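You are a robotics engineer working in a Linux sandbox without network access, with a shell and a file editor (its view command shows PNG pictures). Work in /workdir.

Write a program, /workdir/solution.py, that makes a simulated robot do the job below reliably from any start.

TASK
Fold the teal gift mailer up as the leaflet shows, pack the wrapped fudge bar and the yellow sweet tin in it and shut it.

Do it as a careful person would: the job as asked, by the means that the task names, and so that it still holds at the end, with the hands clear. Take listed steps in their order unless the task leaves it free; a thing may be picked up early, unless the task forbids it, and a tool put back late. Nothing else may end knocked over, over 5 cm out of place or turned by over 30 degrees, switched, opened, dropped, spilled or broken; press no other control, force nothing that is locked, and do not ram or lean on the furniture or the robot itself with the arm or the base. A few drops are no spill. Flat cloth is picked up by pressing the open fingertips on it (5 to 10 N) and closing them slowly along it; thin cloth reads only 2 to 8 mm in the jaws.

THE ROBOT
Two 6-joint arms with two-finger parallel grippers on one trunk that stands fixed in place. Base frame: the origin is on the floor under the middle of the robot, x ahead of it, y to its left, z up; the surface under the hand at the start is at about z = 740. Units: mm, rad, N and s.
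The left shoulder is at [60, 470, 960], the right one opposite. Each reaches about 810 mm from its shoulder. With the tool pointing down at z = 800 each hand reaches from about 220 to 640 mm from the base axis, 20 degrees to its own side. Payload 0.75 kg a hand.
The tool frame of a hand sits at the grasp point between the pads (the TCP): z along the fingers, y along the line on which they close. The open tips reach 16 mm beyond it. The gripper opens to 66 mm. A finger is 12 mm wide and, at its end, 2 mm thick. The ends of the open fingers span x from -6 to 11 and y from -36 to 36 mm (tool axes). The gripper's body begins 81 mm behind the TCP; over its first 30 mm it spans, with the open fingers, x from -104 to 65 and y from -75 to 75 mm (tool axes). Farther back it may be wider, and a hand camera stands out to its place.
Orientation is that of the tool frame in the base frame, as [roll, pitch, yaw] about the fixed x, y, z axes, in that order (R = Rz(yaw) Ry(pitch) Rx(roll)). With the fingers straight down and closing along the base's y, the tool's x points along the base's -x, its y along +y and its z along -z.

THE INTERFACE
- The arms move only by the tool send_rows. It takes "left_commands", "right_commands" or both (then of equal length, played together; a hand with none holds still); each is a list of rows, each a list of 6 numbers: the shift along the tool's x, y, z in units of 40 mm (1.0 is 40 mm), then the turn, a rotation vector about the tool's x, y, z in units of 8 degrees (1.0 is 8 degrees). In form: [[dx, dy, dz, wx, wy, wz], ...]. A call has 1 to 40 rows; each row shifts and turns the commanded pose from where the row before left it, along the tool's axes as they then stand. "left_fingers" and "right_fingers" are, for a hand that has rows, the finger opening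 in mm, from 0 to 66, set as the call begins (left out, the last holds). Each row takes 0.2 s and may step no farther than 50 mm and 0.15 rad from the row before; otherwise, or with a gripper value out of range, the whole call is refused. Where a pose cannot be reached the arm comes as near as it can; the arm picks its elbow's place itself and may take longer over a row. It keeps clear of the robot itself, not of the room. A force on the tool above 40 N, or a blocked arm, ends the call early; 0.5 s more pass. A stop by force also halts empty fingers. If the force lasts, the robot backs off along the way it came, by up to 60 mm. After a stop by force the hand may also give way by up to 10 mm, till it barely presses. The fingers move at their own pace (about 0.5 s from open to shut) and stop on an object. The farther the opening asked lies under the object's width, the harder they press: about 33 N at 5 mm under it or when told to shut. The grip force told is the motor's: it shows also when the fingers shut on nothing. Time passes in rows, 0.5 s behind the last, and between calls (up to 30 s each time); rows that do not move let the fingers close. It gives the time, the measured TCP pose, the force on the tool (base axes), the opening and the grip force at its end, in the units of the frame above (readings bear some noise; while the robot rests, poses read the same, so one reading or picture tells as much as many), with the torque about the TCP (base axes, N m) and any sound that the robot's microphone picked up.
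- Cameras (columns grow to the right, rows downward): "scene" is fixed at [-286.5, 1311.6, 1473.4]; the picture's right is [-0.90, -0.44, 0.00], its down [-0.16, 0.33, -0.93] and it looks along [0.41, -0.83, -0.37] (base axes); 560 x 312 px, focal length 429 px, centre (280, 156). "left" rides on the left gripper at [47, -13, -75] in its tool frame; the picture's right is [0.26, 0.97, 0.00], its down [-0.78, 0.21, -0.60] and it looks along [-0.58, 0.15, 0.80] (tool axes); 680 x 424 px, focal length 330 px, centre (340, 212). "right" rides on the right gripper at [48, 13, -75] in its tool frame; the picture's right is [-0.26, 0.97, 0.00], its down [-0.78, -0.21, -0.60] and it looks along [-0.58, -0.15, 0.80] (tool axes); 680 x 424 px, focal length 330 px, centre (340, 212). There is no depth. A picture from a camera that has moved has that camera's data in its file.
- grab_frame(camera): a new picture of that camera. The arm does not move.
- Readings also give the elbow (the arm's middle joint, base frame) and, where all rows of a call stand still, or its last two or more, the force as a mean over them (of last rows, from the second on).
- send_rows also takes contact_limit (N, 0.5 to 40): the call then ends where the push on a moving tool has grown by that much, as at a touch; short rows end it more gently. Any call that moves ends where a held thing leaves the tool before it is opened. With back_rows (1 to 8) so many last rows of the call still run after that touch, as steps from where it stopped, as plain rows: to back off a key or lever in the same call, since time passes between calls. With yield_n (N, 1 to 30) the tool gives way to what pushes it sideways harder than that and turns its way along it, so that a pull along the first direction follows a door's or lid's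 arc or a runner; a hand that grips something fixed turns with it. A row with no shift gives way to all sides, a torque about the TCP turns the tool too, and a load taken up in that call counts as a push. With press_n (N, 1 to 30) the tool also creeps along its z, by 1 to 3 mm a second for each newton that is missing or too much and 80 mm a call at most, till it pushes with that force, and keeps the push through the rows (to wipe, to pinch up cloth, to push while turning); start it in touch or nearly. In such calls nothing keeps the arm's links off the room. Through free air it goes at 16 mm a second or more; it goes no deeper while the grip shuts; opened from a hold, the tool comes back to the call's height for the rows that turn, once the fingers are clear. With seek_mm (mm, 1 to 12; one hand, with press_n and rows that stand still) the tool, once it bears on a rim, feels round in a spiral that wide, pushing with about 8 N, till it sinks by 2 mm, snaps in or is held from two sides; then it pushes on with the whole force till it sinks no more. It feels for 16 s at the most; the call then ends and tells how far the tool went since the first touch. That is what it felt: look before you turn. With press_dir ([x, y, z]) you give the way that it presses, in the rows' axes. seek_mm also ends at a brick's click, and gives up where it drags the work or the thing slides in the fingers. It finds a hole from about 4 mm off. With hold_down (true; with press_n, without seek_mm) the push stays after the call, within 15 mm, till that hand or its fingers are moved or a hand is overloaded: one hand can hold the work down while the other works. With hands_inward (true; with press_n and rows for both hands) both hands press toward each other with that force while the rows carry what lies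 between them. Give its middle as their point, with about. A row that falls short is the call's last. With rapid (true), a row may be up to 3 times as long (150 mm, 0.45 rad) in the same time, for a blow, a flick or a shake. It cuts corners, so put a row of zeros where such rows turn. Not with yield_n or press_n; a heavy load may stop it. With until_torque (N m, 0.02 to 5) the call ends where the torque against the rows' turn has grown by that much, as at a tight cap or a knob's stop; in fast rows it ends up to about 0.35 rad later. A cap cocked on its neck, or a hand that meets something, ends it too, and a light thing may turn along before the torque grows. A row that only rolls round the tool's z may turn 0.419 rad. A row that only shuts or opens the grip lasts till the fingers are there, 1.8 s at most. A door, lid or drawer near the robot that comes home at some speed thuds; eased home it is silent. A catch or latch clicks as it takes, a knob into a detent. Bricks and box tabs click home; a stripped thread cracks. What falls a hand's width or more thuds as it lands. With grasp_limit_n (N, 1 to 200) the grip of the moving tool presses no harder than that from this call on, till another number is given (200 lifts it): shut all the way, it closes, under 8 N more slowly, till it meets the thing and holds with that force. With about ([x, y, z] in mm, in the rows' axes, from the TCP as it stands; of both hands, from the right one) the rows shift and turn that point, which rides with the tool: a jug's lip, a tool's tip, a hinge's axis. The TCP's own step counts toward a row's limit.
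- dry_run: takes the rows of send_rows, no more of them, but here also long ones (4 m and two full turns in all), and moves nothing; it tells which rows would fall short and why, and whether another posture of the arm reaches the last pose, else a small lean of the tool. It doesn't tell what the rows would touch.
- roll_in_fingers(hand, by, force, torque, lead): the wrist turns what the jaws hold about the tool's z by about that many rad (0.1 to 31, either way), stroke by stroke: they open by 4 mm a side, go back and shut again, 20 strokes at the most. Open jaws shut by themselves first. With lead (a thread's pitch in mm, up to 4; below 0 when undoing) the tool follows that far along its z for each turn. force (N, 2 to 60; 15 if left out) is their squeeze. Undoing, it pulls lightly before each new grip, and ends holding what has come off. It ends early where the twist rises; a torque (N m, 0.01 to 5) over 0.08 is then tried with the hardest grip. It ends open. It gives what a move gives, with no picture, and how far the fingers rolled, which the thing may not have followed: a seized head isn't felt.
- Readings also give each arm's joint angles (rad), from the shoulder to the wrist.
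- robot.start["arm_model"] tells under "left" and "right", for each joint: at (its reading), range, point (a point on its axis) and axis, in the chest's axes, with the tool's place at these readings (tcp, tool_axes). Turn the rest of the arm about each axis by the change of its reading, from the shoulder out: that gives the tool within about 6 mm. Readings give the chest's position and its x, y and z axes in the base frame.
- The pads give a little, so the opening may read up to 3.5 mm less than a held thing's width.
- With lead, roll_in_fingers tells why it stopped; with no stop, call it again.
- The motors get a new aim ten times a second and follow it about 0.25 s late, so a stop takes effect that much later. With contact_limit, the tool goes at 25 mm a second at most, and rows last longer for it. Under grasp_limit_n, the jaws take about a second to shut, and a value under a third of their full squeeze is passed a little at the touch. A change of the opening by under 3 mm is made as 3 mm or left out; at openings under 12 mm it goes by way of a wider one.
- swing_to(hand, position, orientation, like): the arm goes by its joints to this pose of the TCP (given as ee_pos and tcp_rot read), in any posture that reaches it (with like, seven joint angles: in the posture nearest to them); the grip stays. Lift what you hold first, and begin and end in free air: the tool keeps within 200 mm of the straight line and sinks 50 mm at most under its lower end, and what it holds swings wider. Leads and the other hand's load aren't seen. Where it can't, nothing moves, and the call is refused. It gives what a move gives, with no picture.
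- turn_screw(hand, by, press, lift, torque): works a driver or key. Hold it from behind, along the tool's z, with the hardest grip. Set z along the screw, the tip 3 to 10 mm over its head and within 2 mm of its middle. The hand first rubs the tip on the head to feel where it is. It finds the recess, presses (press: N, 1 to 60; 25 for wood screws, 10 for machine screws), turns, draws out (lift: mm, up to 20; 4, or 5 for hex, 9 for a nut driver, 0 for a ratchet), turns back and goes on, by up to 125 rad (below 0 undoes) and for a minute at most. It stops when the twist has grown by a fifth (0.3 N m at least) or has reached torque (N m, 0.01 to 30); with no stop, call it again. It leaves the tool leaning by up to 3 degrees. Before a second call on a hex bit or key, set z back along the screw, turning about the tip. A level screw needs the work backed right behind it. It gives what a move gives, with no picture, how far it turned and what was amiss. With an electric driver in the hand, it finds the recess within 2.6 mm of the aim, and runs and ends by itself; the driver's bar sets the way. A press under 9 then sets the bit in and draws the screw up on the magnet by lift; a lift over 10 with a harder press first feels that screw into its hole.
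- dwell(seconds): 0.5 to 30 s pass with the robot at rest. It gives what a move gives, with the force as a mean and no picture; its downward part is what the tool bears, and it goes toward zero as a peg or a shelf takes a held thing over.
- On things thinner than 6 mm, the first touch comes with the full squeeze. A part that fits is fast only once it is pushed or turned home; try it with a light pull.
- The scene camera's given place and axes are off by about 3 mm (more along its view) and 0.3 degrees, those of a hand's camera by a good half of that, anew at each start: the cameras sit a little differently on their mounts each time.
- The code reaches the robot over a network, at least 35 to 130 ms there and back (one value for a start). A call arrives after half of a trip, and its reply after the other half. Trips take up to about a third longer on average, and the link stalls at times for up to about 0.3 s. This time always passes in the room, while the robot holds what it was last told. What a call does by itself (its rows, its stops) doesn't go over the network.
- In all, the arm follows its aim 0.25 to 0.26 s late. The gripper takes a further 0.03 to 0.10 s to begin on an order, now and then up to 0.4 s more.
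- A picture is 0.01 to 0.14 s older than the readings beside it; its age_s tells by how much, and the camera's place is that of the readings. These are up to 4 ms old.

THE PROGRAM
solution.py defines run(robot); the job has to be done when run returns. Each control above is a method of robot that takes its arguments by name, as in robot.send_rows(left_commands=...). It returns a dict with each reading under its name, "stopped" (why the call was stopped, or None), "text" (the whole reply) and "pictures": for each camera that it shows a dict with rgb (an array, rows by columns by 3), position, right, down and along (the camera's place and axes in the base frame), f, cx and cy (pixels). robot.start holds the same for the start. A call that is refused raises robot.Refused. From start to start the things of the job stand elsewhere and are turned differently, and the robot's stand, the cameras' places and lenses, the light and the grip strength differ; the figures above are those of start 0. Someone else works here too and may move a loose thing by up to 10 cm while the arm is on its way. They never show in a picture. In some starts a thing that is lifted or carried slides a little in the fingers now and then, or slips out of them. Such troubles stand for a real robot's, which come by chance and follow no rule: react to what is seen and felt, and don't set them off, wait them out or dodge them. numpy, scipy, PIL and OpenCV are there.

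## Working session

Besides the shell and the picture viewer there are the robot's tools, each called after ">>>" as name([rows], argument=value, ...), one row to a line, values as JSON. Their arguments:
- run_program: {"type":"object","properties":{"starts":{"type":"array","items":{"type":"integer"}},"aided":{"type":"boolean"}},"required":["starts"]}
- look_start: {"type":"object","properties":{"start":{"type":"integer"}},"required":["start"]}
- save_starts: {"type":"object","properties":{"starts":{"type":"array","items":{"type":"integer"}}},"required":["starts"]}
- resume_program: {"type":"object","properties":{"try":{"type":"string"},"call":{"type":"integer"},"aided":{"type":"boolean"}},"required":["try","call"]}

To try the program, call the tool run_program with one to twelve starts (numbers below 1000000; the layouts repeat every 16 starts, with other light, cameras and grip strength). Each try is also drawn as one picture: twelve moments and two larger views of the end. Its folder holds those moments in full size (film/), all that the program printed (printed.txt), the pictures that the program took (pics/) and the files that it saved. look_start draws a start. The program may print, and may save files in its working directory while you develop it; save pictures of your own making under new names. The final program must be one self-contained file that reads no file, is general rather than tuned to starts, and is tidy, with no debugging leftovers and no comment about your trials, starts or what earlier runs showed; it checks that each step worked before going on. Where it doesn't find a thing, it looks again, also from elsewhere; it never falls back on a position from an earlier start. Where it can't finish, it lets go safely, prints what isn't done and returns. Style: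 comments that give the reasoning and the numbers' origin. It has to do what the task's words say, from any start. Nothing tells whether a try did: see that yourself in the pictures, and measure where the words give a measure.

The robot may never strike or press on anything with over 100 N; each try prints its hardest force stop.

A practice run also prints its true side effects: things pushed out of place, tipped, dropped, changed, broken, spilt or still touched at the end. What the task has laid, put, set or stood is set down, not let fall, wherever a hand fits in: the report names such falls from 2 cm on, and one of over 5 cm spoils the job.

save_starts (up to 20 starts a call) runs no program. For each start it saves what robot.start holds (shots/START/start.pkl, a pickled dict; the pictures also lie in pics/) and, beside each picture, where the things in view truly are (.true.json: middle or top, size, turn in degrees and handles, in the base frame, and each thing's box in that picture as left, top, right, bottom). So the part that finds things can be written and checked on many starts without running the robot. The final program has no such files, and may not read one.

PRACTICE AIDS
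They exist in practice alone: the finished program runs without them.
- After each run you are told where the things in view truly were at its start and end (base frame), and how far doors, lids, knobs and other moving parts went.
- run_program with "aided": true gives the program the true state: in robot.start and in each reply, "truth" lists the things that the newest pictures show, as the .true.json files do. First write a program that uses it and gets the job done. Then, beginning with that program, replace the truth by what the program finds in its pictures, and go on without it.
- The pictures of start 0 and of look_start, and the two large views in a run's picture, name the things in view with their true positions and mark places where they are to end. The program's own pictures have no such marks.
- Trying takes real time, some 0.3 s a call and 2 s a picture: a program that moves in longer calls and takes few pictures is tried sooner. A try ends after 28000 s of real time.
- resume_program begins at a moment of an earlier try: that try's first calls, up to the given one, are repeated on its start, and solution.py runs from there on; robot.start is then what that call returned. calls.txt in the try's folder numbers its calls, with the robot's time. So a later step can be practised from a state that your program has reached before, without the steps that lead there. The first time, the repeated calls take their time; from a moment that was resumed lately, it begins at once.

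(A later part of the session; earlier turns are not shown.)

View /tmp/a.png

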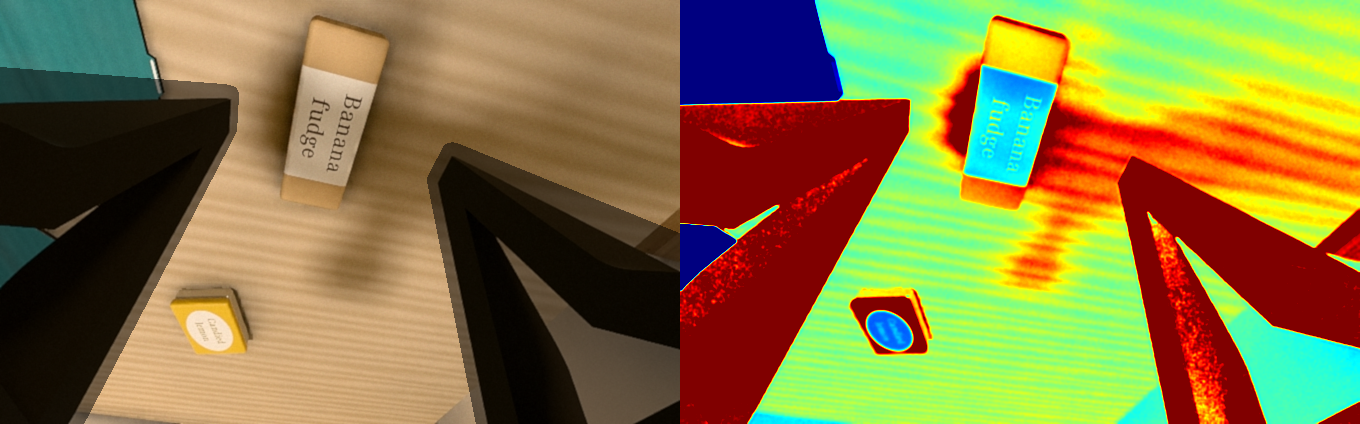

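```bash
cd /workdir && wc -l src/*.py && cat src/a_base.py src/b_motion.py
```

```text
  150 src/a_base.py
  226 src/b_motion.py
  220 src/c_blank.py
  105 src/d_survey.py
  148 src/dev.py
   74 src/e_model.py
  114 src/f_route.py
  234 src/g_sight.py
  125 src/h_things.py
  315 src/k_work.py
  149 src/l_close.py
  121 src/m_job.py
 1981 total
import re

import cv2
import numpy as np
from scipy import ndimage as ndi
from scipy.linalg import block_diag
from scipy.optimize import least_squares
from scipy.spatial.transform import Rotation

TABLE = 740.0                        # height of the work top, from the task sheet
UP = np.array([0.0, 0.0, 1.0])
DOWN = np.diag([-1.0, 1.0, -1.0])    # fingers straight down, closing along the base's y
TIP = np.array([3.3, 0.0, 16.0])     # middle of the two fingertip edges in the tool frame
JOINTS = [0, 1, 3, 4, 5, 6]          # the third of the seven readings is a dummy


class Failed(Exception):
    """A step that could not be brought to its end."""


def vec(*a):
    return np.array(a, float)


def unit(v):
    return np.asarray(v, float) / np.linalg.norm(v)


def rot(w):
    """Rotation matrix of a rotation vector."""
    t = np.sqrt(w[0] * w[0] + w[1] * w[1] + w[2] * w[2])
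    if t < 1e-12:
        return np.eye(3)
    x, y, z = w[0] / t, w[1] / t, w[2] / t
    k = np.array([[0, -z, y], [z, 0, -x], [-y, x, 0]])
    return np.eye(3) + np.sin(t) * k + (1 - np.cos(t)) * k @ k


def rotvec(m):
    return Rotation.from_matrix(m).as_rotvec()


def rx(deg):
    return rot((np.radians(deg), 0, 0))


def ry(deg):
    return rot((0, np.radians(deg), 0))


def rz(deg):
    return rot((0, 0, np.radians(deg)))


def sind(deg):
    return np.sin(np.radians(deg))


def cosd(deg):
    return np.cos(np.radians(deg))


class Pose:
    """A rigid frame: origin p and axes R (columns)."""

    def __init__(self, p, R):
        self.p, self.R = np.array(p, float), np.array(R, float)

    def __matmul__(self, other):
        if isinstance(other, Pose):
            return Pose(self.R @ other.p + self.p, self.R @ other.R)
        return np.asarray(other, float) @ self.R.T + self.p

    def inv(self):
        return Pose(-self.R.T @ self.p, self.R.T)

    def moved(self, d):
        return Pose(self.p + d, self.R)

    def toward(self, other, u):
        return Pose(self.p + (other.p - self.p) * u, self.R @ rot(rotvec(self.R.T @ other.R) * u))

    def gap(self, other):
        """Distance in mm and angle in rad to another pose."""
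        return np.linalg.norm(other.p - self.p), np.linalg.norm(rotvec(self.R.T @ other.R))

    def yaw(self):
        return np.degrees(np.arctan2(self.R[1, 0], self.R[0, 0]))


def flat(x, y, yaw):
    """A frame that lies on the work top."""
    return Pose((x, y, TABLE), rz(yaw))


def backed(pose, distance):
    """A tool pose drawn back along its fingers."""
    return pose.moved(-pose.R[:, 2] * distance)


class Chain:
    """Kinematics of one arm, from robot.start["arm_model"]."""

    def __init__(self, start, name):
        m = start["arm_model"][name]
        chest = Pose(start["chest position"], np.array(start["chest axes"]).T)
        self.at = np.array(m["at"])[JOINTS]
        self.range = np.array(m["range"])[JOINTS]
        self.point = chest @ np.array(m["point"])[JOINTS]
        self.axis = np.array([unit(chest.R @ a) for a in np.array(m["axis"])[JOINTS]])
        axes = Rotation.from_matrix(np.array(m["tool_axes"]).T).as_matrix()
        self.tool = chest @ Pose(m["tcp"], axes)

    def links(self, q):
        """Tool pose, and a point on and the direction of each joint's axis."""
        R, t, points, axes = np.eye(3), np.zeros(3), [], []
        for point, axis, turn in zip(self.point, self.axis, q - self.at):
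            points.append(R @ point + t)
            axes.append(R @ axis)
            step = rot(axis * turn)
            t = R @ (point - step @ point) + t
            R = R @ step
        return Pose(t, R) @ self.tool, np.array(points), np.array(axes)

    def fk(self, q):
        return self.links(q)[0]

    def ik(self, goal, q):
        """Joint angles nearest to q for a tool pose, and what is left of the error (mm)."""
        q = np.array(q, float)
        for _ in range(40):
            tool, points, axes = self.links(q)
            err = np.r_[goal.p - tool.p, 200 * rotvec(goal.R @ tool.R.T)]
            if np.linalg.norm(err) < 0.05:
                break
            jac = np.vstack([np.cross(axes, tool.p - points).T, 200 * axes.T])
            step = np.linalg.solve(jac.T @ jac + 25 * np.eye(6), jac.T @ err)
            q = np.clip(q + step * min(1, 0.3 / np.abs(step).max()), *self.range.T)
        return q, np.linalg.norm(err)

    def gravity(self, q):
        """Rough gravity torque at each joint (N m); link masses typical of such an arm."""
        tool, pts, axes = self.links(q)
        mass = vec(0.8, 0.35, 0.4, 0.2, 0.7)
        middle = np.vstack([(pts[1:5] + pts[2:6]) / 2, tool @ (-8, 0, -95)])
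        out = np.zeros(6)
        for j in range(1, 6):
            lever = (mass[j - 1:, None] * (middle[j - 1:] - pts[j])).sum(0) / 1000
            out[j] = np.cross(lever, -9.81 * UP) @ axes[j]
        return out


# ---------------------------------------------------------------- moving the arms

STIFFNESS = vec(90, 265, 240, 40, 95, 20)     # N m/rad of each joint: reported torque over its lag


class Hand:
    """One arm: its calibration, its commanded pose and its soft joints.

    All poses outside this class are true poses of the fingertips' middle (TIP).
    """

    def __init__(self, start, name):
        self.name, self.side = name, 1 if name == "left" else -1
        self.chain = Chain(start, name)
        self.zero = np.zeros(6)              # true joint angle minus its reading
        self.shift = np.zeros(3)             # error of the arm's foot
        # the joints' range less a margin, and off the stretched elbow and the straight wrist
        self.easy = np.maximum(self.chain.range[:, 0] + 0.1, vec(-9, -9, 0.6, -9, 0.35, -9)), self.chain.range[:, 1] - 0.1
        self.q = self.chain.at.copy()
        self.read(start)
        self.command = self.reading
        pic = start["pictures"][name]
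        self.lens = dict(f=pic["f"], cx=pic["cx"], cy=pic["cy"], size=pic["rgb"].shape[:2])
        self.mount0 = self.reading.inv() @ camera_pose(pic)
        self.mount = self.mount0             # camera in the tool frame
        # A joint rests short of its command by sag + friction, both growing with its
        # load (rad, and rad per N m); starting values, refined in learn().
        self.sag, self.sag_load = np.zeros(6), vec(0, -2.3, -3.0, -8.0, -4.0, 0) / 1000
        self.friction = vec(5.0, 3.0, 2.0, 3.0, 2.0, 5.0) / 1000
        self.friction_load = vec(0, 1.2, 1.4, 0, 0, 0) / 1000
        self.way = np.zeros(6)               # the side of its friction each joint stands on
        self.aim = self.q.copy()             # the joint readings last aimed at
        self.holds = None                    # its unloaded pose while it grips the mailer

    def read(self, reply):
        n = self.name
        self.reading = Pose(reply[n + "_ee_pos"], Rotation.from_euler("xyz", reply[n + "_tcp_rot"]).as_matrix())
        self.q = self.chain.ik(self.reading, np.array(reply[n + "_joint angles"])[JOINTS])[0]
        self.opening = reply[n + "_opening"]
        self.force = np.array(reply[n + "_ft_force"])

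    def tool(self, q=None):
        return self.chain.fk((self.q if q is None else q) + self.zero).moved(self.shift)

    def tip(self, q=None):
        tool = self.tool(q)
        return Pose(tool @ TIP, tool.R)

    def goal(self):
        return self.tip(self.aim)

    def camera(self, q=None):
        return self.tool(q) @ self.mount

    def joints_for(self, tip, near):
        q, err = self.chain.ik(Pose(tip @ -TIP - self.shift, tip.R), near + self.zero)
        return q - self.zero, err

    def solve(self, tip):
        """Joint readings for a pose, in the usual posture: elbow up, wrist bent downward."""
        wrist = tip @ (0, 0, -216) - self.chain.point[1]
        waist = -self.side * np.arctan2(wrist[1], wrist[0])
        seed = vec(waist, 0.4, 1.2, 0, 1.5, 0)
        start = self.chain.fk(seed)
        roll = (start.R.T @ tip.R)[:2, 0]
        seed[5] = np.arctan2(roll[1], roll[0]) * np.sign(start.R[:, 2] @ self.chain.links(seed)[2][5])
        q, err = self.joints_for(tip, seed)
        if abs(q[5]) > 3:                    # at the end of the roll: the other way round
            q, err = min((q, err), self.joints_for(tip, q * (1, 1, 1, 1, 1, -1)), key=lambda found: found[1])
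        return q, err

    def reaches(self, tip):
        q, err = self.solve(tip)
        return err < 0.5 and (self.easy[0] < q).all() and (q < self.easy[1]).all()

    def loaded(self, tip, force, point=None):
        """Where to send the fingertips so that, held up at tip, they push with this force (at a point)."""
        q = self.joints_for(tip, self.aim)[0]
        _, points, axes = self.chain.links(q + self.zero)
        return self.tip(q + np.cross(axes, (tip.p if point is None else point) - self.shift - points) @ force / 1000 / STIFFNESS)

    def lag(self, q):
        """How far each joint's command has to lead it: for its sag, and either way for its friction."""
        load = self.chain.gravity(q)
        return self.sag + self.sag_load * load, self.friction + self.friction_load * np.abs(load)

    def rows(self, path):
        """Rows that take the fingertips through a list of poses, leading each joint by its lag."""
        qs, q = [], self.aim
        for pose in path:
            q, err = self.joints_for(pose, q)
            if err > 3:
                raise Failed("the %s hand cannot reach %s" % (self.name, np.round(pose.p)))
            qs.append(q)
        rows, last = [], self.aim
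        for q in qs:
            # the lead changes sides over 2 mrad of travel, so that a resting joint is not shaken
            self.way = np.clip(self.way + (q - last) / 0.001, -1, 1)
            last = q
            sag, friction = self.lag(q)
            target = self.chain.fk(q + sag + self.way * friction)
            step = self.command.inv() @ target
            turn = rotvec(step.R)
            scale = min(1, 48 / max(np.linalg.norm(step.p), 1e-6), 0.145 / max(np.linalg.norm(turn), 1e-6))
            rows.append([float(v) for v in np.r_[step.p / 40, turn / np.radians(8)] * scale])
            self.command = self.command @ Pose(step.p * scale, rot(turn * scale))
        self.aim = last
        return rows

    def learn(self):
        """After a move through free air, the part of a joint's lag that friction cannot explain is sag."""
        if np.abs(self.aim - self.q).max() < 0.15 and np.linalg.norm(self.force) < 18:
            friction = self.lag(self.q)[1]
            lead = self.way * friction + np.clip(self.aim - self.q, -0.02, 0.02)
            self.way = np.clip(lead / friction, -1, 1)
            self.sag += 0.7 * (lead - self.way * friction)

    def error(self):
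        return self.tip().p - self.goal().p


def camera_pose(pic):
    axes = np.array([pic["right"], pic["down"], pic["along"]]).T
    return Pose(pic["position"], Rotation.from_matrix(axes).as_matrix())


def efforts(hand, keys):
    """Running length of a list of key poses, in mm; a radian of the tool or of a joint counts as 250."""
    q, out = hand.aim, [0.0]
    for a, b in zip(keys, keys[1:]):
        new = hand.joints_for(b, q)[0]
        shift, turn = a.gap(b)
        out.append(out[-1] + max(shift, 250 * turn, 250 * np.abs(new - q).max(), 1e-3))
        q = new
    return np.array(out)


def sample(keys, effort, count):
    """count poses along a list of key poses, evenly spaced in effort, without the first."""
    out = []
    for e in np.linspace(0, effort[-1], count + 1)[1:]:
        i = min(np.searchsorted(effort, e), len(keys) - 1)
        out.append(keys[i - 1].toward(keys[i], (e - effort[i - 1]) / (effort[i] - effort[i - 1])))
    return out


class Rig:
    """Both arms and the cameras."""

    def __init__(self, robot):
        self.robot = robot
        self.left, self.right = Hand(robot.start, "left"), Hand(robot.start, "right")
        self.hands = (self.left, self.right)
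        self.reply = robot.start
        self.box = None                      # the mailer, as last seen or folded
        self.things = {}                     # where the fudge bar and the tin were last seen

    def other(self, hand):
        return self.left if hand is self.right else self.right

    def take(self, reply):
        self.reply = reply
        for hand in self.hands:
            hand.read(reply)
        return reply

    def move(self, paths, speed=150, fingers=None, free=False, rest=0, **options):
        """Take hands along their key poses ({hand: [pose, ...]}), together, at speed mm/s.

        With free, the hands touch nothing, so what they lag by is learned as sag.
        Returns False if a force ended the move early.
        """
        keys = {h: [h.goal()] + ([p] if isinstance(p, Pose) else list(p)) for h, p in paths.items()}
        effort = {h: efforts(h, ks) for h, ks in keys.items()}
        count = int(np.ceil(max(e[-1] for e in effort.values()) / (0.2 * min(speed, 170))))
        poses = {h: sample(ks, effort[h], count) + [ks[-1]] * rest for h, ks in keys.items()}
        left, slips = count + rest, 0
        while left > 0:
            args = {h.name + "_commands": h.rows(p[-left:][:40]) for h, p in poses.items()}
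            args.update({h.name + "_fingers": float(w) for h, w in (fingers or {}).items()})
            stop = self.take(self.robot.send_rows(**args, **options))["stopped"]
            if not stop:
                left -= 40
                continue
            # After any stop the robot takes the measured poses of both hands as their commands.
            for hand in self.hands:
                poses.setdefault(hand, [hand.goal()] * left)
                hand.command, hand.aim, hand.way = hand.reading, hand.q.copy(), np.zeros(6)
            slips += 1
            if "left the tool" not in stop or slips > 3:      # card sliding out of half-shut jaws is no reason to halt
                return False
            left = max(left - int(re.search(r"\d+", stop).group()) + 1, 1)
        for hand in paths:
            if free is True or (free and hand in free):
                hand.learn()
        return True

    def place(self, paths, speed=150, fingers=None, within=1.2):
        """Move through free air and end within so many mm of the goal."""
        sag = {h: h.sag.copy() for h in paths}
        done = self.move(paths, speed, fingers, free=True, rest=1)
        for _ in range(3):
            off = {h: np.linalg.norm(h.error()) for h in paths if np.linalg.norm(h.error()) > within}
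            if not off or not done:
                break
            goals = {h: h.goal() for h in off}
            for hand in off:
                hand.aim = hand.q.copy()
            # a hand that gets no nearer is not sagging: it is held up by something
            done = self.move(goals, 40, free=True) and all(np.linalg.norm(h.error()) < max(7, 0.7 * off[h]) for h in off)
        if not done:
            for hand in paths:
                hand.sag = sag[hand]
            raise Failed("a hand was held up on its way")

    def grip(self, fingers, rows=4, **options):
        self.move({h: h.goal() for h in fingers}, fingers=fingers, rest=rows - 1, **options)

    def look(self, hand):
        """A picture from a hand's camera, with the joint readings it was taken at."""
        pic = dict(self.robot.grab_frame(camera=hand.name)["pictures"][hand.name])
        reading = camera_pose(pic) @ hand.mount0.inv()
        pic.update(hand.lens, hand=hand, q=hand.chain.ik(reading, hand.q)[0], opening=hand.opening)
        return pic
```

```bash
cd /workdir && cat src/k_work.py
```

```text
# ---------------------------------------------------------------- basic moves on the mailer

def leaning(azimuth, tilt, roll=0):
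    """Tool axes of a hand that leans by tilt toward an azimuth.

    With roll 0 the fingers are abreast and the camera is below; with roll +-90 one lies over the other.
    """
    return rz(azimuth - 180) @ ry(-tilt) @ DOWN @ rz(roll)


def stacked(azimuth, tilt, camera=180):
    """One finger over the other, with the camera toward an azimuth. Also the lower finger's sign."""
    roll = 90 if sind(camera - azimuth) * (leaning(0, 0, 90)[1, 0]) > 0 else -90
    return leaning(azimuth, tilt, roll), int(np.sign(leaning(0, 0, roll)[0, 1]))


def finger_at(point, R, sign, opening):
    """The pose that puts the tip of one finger (sign: its side along the tool's y) at a point."""
    return Pose(np.asarray(point, float) - R[:, 1] * sign * opening / 2, R)


def steps(first, last, size=5):
    return np.linspace(first, last, int(np.ceil(abs(last - first) / size)) + 1)


def press(rig, poses, force=12.0):
    """Come straight down on the card at {hand: pose} and lean on it."""
    rig.place({h: p.moved(UP * 8) for h, p in poses.items()}, 100, fingers={h: 0 for h in poses}, within=2)
    rig.move({h: [p, h.loaded(p, -UP * force)] for h, p in poses.items()}, 25)


def let_go(rig, hands, rise=40):
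    """Take the load off first, so that the card isn't dragged."""
    rig.move({h: [h.tip(), h.tip().moved(UP * 10), h.tip().moved(UP * rise)] for h in hands}, 60)


def slide(rig, goal, spots, lean=25):
    """Drag the flat blank toward a goal with fingertips pressed on it at {hand: (x, y)}."""
    def on(hand, pose):
        return Pose(pose @ (*spots[hand], CARD), leaning(hand.side * 110, lean))

    start = rig.box.pose
    travel(rig, {h: on(h, start).moved(UP * 60) if h in spots else parked(h) for h in rig.hands}, {h: 0 for h in spots})
    press(rig, {h: on(h, start) for h in spots}, 5)
    way = [start.toward(goal, u) for u in np.linspace(0, 1, 20)]
    rig.move({h: [h.loaded(on(h, b), 4.5 * unit(on(h, b).p - on(h, a).p) - 5 * UP) for a, b in zip(way, way[1:])] for h in spots}, 80)
    say(rig, 'slid', goal, list(spots))
    let_go(rig, list(spots), 60)
    rig.box = Mailer(goal)


def curl(rig, hand, box, name, length, along, angle=32, weight=22, squeeze=12, camera=180):
    """Bend a flat panel up: one finger stands behind its crease, the other squeezes its edge, and the hand rocks."""
    _, _, out, _ = PANELS[name]
    out = box.pose.R @ out
    azimuth = np.degrees(np.arctan2(out[1], out[0]))
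    span = min(length + 7, 66)
    edge = box.pose @ (Mailer(flat(0, 0, 0)).on(name, length - 2, along) - UP * TABLE)
    foot = edge - out * span + UP * CARD
    R, outer = stacked(azimuth, 4.5, camera)
    start = finger_at(edge + out * 7, R, outer, span)

    def rocked(tilt, force):
        R = stacked(azimuth, tilt, camera)[0]
        return hand.loaded(finger_at(foot, R, -outer, span), -UP * force, foot)

    travel(rig, {rig.other(hand): parked(rig.other(hand)), hand: start.moved(UP * 60)}, {hand: span})
    rig.place({hand: start.moved(UP * 6)}, 80)
    # The outer finger comes down on the table and nudges the blank, so it is sure to lie against the edge.
    rig.move({hand: [start, start.moved(-out * 8), hand.loaded(finger_at(edge, stacked(azimuth, 2.5, camera)[0], outer, span), -UP * weight)]}, 25)
    say(rig, 'down', box.pose, [hand])
    rig.move({hand: rocked(2, weight)}, fingers={hand: span - 12}, rest=3, grasp_limit_n=squeeze)
    width = hand.opening
    rig.move({hand: [rocked(a, weight) for a in steps(2, -angle)[1:]]}, 60, rest=3)
    say(rig, 'curled %.1f %.1f' % (width, hand.opening), box.pose, [hand])
    held = hand.opening > span - 9
    rig.move({hand: rocked(-angle, 3)}, fingers={hand: 66}, rest=2, grasp_limit_n=200)
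    let_go(rig, [hand], 50)
    say(rig, 'free', box.pose, [hand])
    return held


def sweep(box, name, keys, azimuth, opening=0, camera=180):
    """Poses that keep the lower fingertip on a panel's outer face, through (angle, radius, along, tilt) keys."""
    poses = []
    for a, b in zip(np.array(keys, float), np.array(keys[1:], float)):
        for u in np.linspace(0, 1, int(abs(b[0] - a[0]) / 5) + 2)[1:]:
            angle, radius, along, tilt = a + (b - a) * u
            R, lower = stacked(azimuth, tilt, camera)
            poses.append(finger_at(box.folded({name: angle}).on(name, radius, along, 0 if opening else 1), R, lower, opening))
    return poses


def raise_back(rig, box):
    left, right = rig.hands
    yaw = box.pose.yaw()
    hold = Pose(box.pose @ (15, 0, CARD), stacked(-88, 38)[0])
    R, lower = stacked(88, 60)
    start = finger_at(box.pose @ (280, 10, 4.5), R, lower, 66)
    travel(rig, {right: hold.moved(UP * 60), left: start.moved(UP * 50)}, {left: 66, right: 0})
    press(rig, {right: hold}, 16)
    rig.place({left: start}, 80)
    rig.move({left: [finger_at(box.pose @ p, R, lower, 66) for p in ((266, 10, 4.5), (240, 10, 10))]}, 40)
    say(rig, 'under', box.pose, [left, right])
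    keys = [(3, 186, 10, 60), (15, 188, 10, 60), (30, 190, 10, 58), (50, 192, 10, 55), (75, 194, 10, 50), (100, 195, 10, 45), (112, 195, 10, 45)]
    for a, b in zip(keys, keys[1:]):
        rig.move({left: sweep(box, "back", [a, b], 88, 66)}, 60)
        say(rig, str(b), box.pose, [left])
    dwell(rig, 10)
    rig.move({left: sweep(box, "back", [keys[-1], keys[-2], keys[-3], (45, 200, 10, 55), (40, 240, 10, 55)], 88, 66)}, 100)
    say(rig, 'off', box.pose, [left, right])
    let_go(rig, [right], 30)


def felt_angle(hand, box, name, opening, sign):
    """The angle of a panel whose outer face touches this fingertip."""
    _, crease, out, _ = PANELS[name]
    tip = hand.tip() @ (0, sign * opening / 2, 0)
    d = box.folded({name: 0}).frame(name).inv() @ tip - crease
    return np.degrees(np.arctan2(d[2], d @ out) + (CARD / 2 + (0 if opening else 1)) / np.hypot(d[2], d @ out))


def overfold(rig, hand, holder, box, name, key, azimuth, opening=0, goal=144):
    """Push a panel on from key till it is felt to be at its goal; the soft arms give way by up to 25 degrees."""
    lower, held, key = stacked(azimuth, key[3])[1], holder.tip().p, list(key)
    for _ in range(4):
        shifted = Mailer(box.pose.moved((holder.tip().p - held) * (1, 1, 0)), box.angles)
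        short = goal - felt_angle(hand, shifted, name, opening, lower)
        say(rig, 'short %.0f' % short, box.pose, [hand, holder])
        if short < 1.5 or key[0] >= goal + 25:
            break
        last, key = key, [min(key[0] + short + 2, goal + 25)] + key[1:]
        rig.move({hand: sweep(box, name, [last, key], azimuth, opening)}, 40, rest=1)
    dwell(rig, 2)
    return key


def crease_back(rig, box):
    left, right = rig.hands
    yaw = box.pose.yaw()
    hold = Pose(box.pose @ (-50, -80, CARD), leaning(yaw - 146, 43, 105))
    keys = [(35, 200, -40, 70), (40, 140, -50, 70), (60, 125, -55, 70), (80, 80, -55, 65), (100, 50, -55, 55), (135, 50, -55, 45)]
    travel(rig, {right: hold.moved(UP * 50), left: sweep(box, "back", keys[:1] * 2, 88)[0]}, {left: 0, right: 0})
    press(rig, {right: hold}, 20)
    rig.move({left: sweep(box, "back", keys, 88)}, 70)
    key = overfold(rig, left, right, box, "back", keys[-1], 88)
    rig.move({left: sweep(box, "back", [key, (90, 48, -55, 55), (25, 110, -55, 55)], 88)}, 80)
    say(rig, 'off', box.pose, [left, right])
    let_go(rig, [left, right], 60)
    say(rig, 'back', box.pose, [left])


def raise_front(rig, box):
    left, right = rig.hands
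    yaw = box.pose.yaw()
    hold = Pose(box.pose @ (18, 75, CARD), leaning(yaw + 90, 40, 90))
    azimuth = -85
    R, lower = stacked(azimuth, 60)
    start = finger_at(box.pose @ (-122, 45, 4.5), R, lower, 66)
    travel(rig, {left: hold.moved(UP * 70), right: start.moved(UP * 50)}, {left: 0, right: 66})
    press(rig, {left: hold}, 20)
    rig.place({right: start}, 80)
    rig.move({right: [finger_at(box.pose @ p, R, lower, 66) for p in ((-108, 45, 4.5), (-98, 45, 8))]}, 40)
    keys = [(10, 45, 45, 60), (30, 47, 45, 60), (60, 48, 45, 60), (90, 48, 45, 55), (135, 48, 45, 50)]
    for a, b in zip(keys, keys[1:]):
        say(rig, str(a), box.pose, [left, right])
        rig.move({right: sweep(box, "front", [a, b], azimuth, 66)}, 50)
    key = overfold(rig, right, left, box, "front", keys[-1], azimuth, 66)
    rig.move({right: sweep(box, "front", [key, (90, 50, 45, 50), (50, 70, 45, 50)], azimuth, 66)}, 80)
    let_go(rig, [left, right], 70)
    say(rig, 'front', box.pose, [right])


def front_grip(hand, box, lean=32, along=38, depth=30):
    """The pose that pinches the standing front wall from above, leaning to the hand's own side."""
    wall = box.frame("front")
    # On the flat blank the fingers would lie level, pointing at the crease.
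    R = wall.R @ ry(-90) @ rz(90 * hand.side) @ DOWN @ ry(lean)
    return Pose(box.on("front", HEIGHT - depth, hand.side * along, -CARD / 2), R)


def take_front(rig, hand, box):
    grip = front_grip(hand, box.folded({'front': 88}), 32 if abs(box.pose.yaw()) < 30 else 12)
    above = grip.moved(-grip.R[:, 2] * 60)
    travel(rig, {hand: above}, {hand: 34})
    rig.place({hand: grip}, 80)
    rig.grip({hand: 0}, 4)
    hand.holds = grip
    say(rig, 'gripped %.1f' % hand.opening, box.pose, [hand])


def drop_front(rig, hand):
    rig.move({hand: hand.holds}, 30)
    rig.grip({hand: 30}, 3)
    rig.move({hand: hand.goal().moved(-hand.goal().R[:, 2] * 60)}, 100, free=True)
    hand.holds = None


def carry_box(rig, hand, box, goal):
    grip = box.pose.inv() @ hand.holds
    hand.holds = goal @ grip
    rig.move({hand: [box.pose.toward(goal, u).moved(UP * 2) @ grip for u in np.linspace(0, 1, 12)] + [hand.holds]}, 100, rest=1)
    box.pose = goal
    say(rig, 'carried', box.pose, [hand])


def fold_ear(rig, hand, box, wall, goal=158):
    name, back = (wall + " ear", hand.side), 1 if wall == "back" else -1

    def path(*keys):
        poses = []
        for angle in steps(*keys):
            radius, height, tilt, azimuth = (np.interp(angle, (-42, 0, 90, 150), v) for v in (
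                (50, 38, 37, 37), (32, 30, 18, 14), (58, 58, 52, 50), (92, 95, 100, 90 + 18 * back)))
            poses += sweep(box, name, [(angle, radius, back * (WALL + height), tilt)] * 2, box.pose.yaw() + hand.side * azimuth, 0, 0)
        return poses

    start = path(-42, -42)[0]
    travel(rig, {hand: start.moved(-start.R[:, 2] * 35)}, {hand: 0})
    rig.place({hand: start}, 80)
    keys = (-42, 10, 60, 100, goal)
    for a, b in zip(keys, keys[1:]):
        rig.move({hand: path(a, b)}, 50)
        say(rig, str(b), box.pose, [hand])
    away = path(goal, 60)
    rig.move({hand: away + [away[-1].moved(-start.R[:, 2] * 50)]}, 80)
    say(rig, 'ear', box.pose, rig.hands)


def raise_side(rig, hand, box):
    holder, side = rig.other(hand), hand.side
    grip, azimuth = holder.holds, box.pose.yaw() + side * 90
    R, lower = stacked(azimuth, 60, 0)
    start = finger_at(box.pose @ (0, side * 232, 5), R, lower, 66)
    travel(rig, {hand: start.moved(UP * 40)}, {hand: 66})
    rig.place({hand: start}, 60)
    edge = box.pose @ Pose((0, -side * SIDE, 0), np.eye(3))
    rig.move({holder: edge @ Pose((0, 0, 1), rx(side * 5)) @ edge.inv() @ grip}, 40)
    say(rig, 'lifted', box.pose, rig.hands)
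    rig.move({hand: [finger_at(box.pose @ (0, side * y, z), R, lower, 66) for y, z in ((210, 5), (190, 9))]}, 40)
    say(rig, 'under', box.pose, rig.hands)
    rig.move({holder: [grip, holder.loaded(grip, -UP * 14)]}, 30)
    keys = [(5, 102, 0, 60), (30, 104, 0, 60), (60, 106, 0, 60), (90, 106, 0, 60), (115, 106, 0, 60)]
    for a, b in zip(keys, keys[1:]):
        say(rig, str(a[0]), box.pose, [hand])
        rig.move({hand: sweep(box, ("outer", side), [a, b], azimuth, 66, 0)}, 60)
    say(rig, 'up', box.pose, [hand])
    rig.move({hand: sweep(box, ("outer", side), [keys[-1], (60, 112, 0, 60), (45, 160, 0, 60)], azimuth, 66, 0)}, 80)
    say(rig, 'side', box.pose, [hand])


def over_side(hand, box, y, z, tilt, opening):
    """Fingers astride a side wall, the inner one at (y, z)."""
    R, outer = stacked(box.pose.yaw() + hand.side * 90, tilt, 0)
    return finger_at(box.pose @ (-2, hand.side * y, z), R @ ry(7), -outer, opening)


def roll_side(rig, hand, box):
    holder = rig.other(hand)
    rig.move({holder: holder.loaded(holder.holds, -UP * 14)}, 30)
    travel(rig, {hand: over_side(hand, box, 190, 80, 15, 55)}, {hand: 55})
    rig.move({hand: [over_side(hand, box, *key, 55) for key in ((140, 96, 19), (100, 104, 24), (70, 100, 26), (48, 84, 28), (42, 68, 28))]}, 70)
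    for key in (42, 46, 15, 50), (50, 30, 0, 40), (61, 32, 0, 29), (71, 36, 0, 19):
        rig.move({hand: over_side(hand, box, *key)}, 50, {hand: key[3]})
        say(rig, str(key), box.pose, [hand])


def lock_side(rig, hand, box):
    def tilted(pose, tilt, y, z):
        pivot = box.pose @ Pose((0, hand.side * y, z), np.eye(3))
        return pivot @ Pose((0, 0, 0), rx(hand.side * tilt)) @ pivot.inv() @ pose

    for _ in range(4):
        rig.move({hand: over_side(hand, box, 80, 38, 0, 10)}, 50, {hand: 16}, rest=1)
        rig.grip({hand: 0}, 3)
        grip = hand.tip()
        say(rig, 'pinched %.1f' % hand.opening, box.pose, [hand])
        if hand.opening > 10:
            rig.move({hand: tilted(grip, -14, 90, 38).moved(UP * 3)}, 40, rest=2)
            say(rig, 'lifted %.1f' % hand.opening, box.pose, [hand])
            rig.move({hand: grip}, 40, rest=1)
            say(rig, 'level %.1f' % hand.opening, box.pose, [hand])
        rig.move({hand: hand.loaded(tilted(grip, 18, 90, 62), -UP * 14)}, 40, rest=2)
        clicks = rig.reply["text"].count("click")
        say(rig, 'tilted', box.pose, [hand])
        rig.move({hand: tilted(grip, 18, 90, 62)}, 30)
        if clicks:
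            break
    rig.move({hand: [over_side(hand, box, 70, z, 0, 30) for z in (45, 85)]}, 80, {hand: 30})
    say(rig, 'open', box.pose, [hand])


def press_top(rig, hand, box):
    on = Pose(box.pose @ (-2, hand.side * 82.5, 66), box.pose.R @ ry(-20) @ rz(hand.side * 90) @ DOWN)
    travel(rig, {hand: on.moved(UP * 30)}, {hand: 0})
    press(rig, {hand: on}, 20)
    say(rig, 'pressed', box.pose, [hand])
    let_go(rig, [hand])
    say(rig, 'off', box.pose, [hand])


def stand_back(rig, hand, box, goal=97):
    """Bring back wall and lid upright with the pad of an open finger, reaching in behind the wing."""
    def pose(angle):
        R = leaning(box.pose.yaw() + hand.side * 90, 70)
        return finger_at(box.folded({"back": angle}).on("lid", 65, hand.side * 66), R, hand.side, 66)

    start = pose(box.angles["back"] - 14)
    travel(rig, {hand: start.moved(-start.R[:, 2] * 85)}, {hand: 66})
    rig.move({hand: [start] + [pose(a) for a in steps(box.angles["back"] - 14, goal)]}, 70, rest=1)
    say(rig, 'stood', box.pose, [hand])
    rig.move({hand: [pose(70), pose(70).moved(-start.R[:, 2] * 85)]}, 90)
    say(rig, 'off', box.pose, [hand])
```

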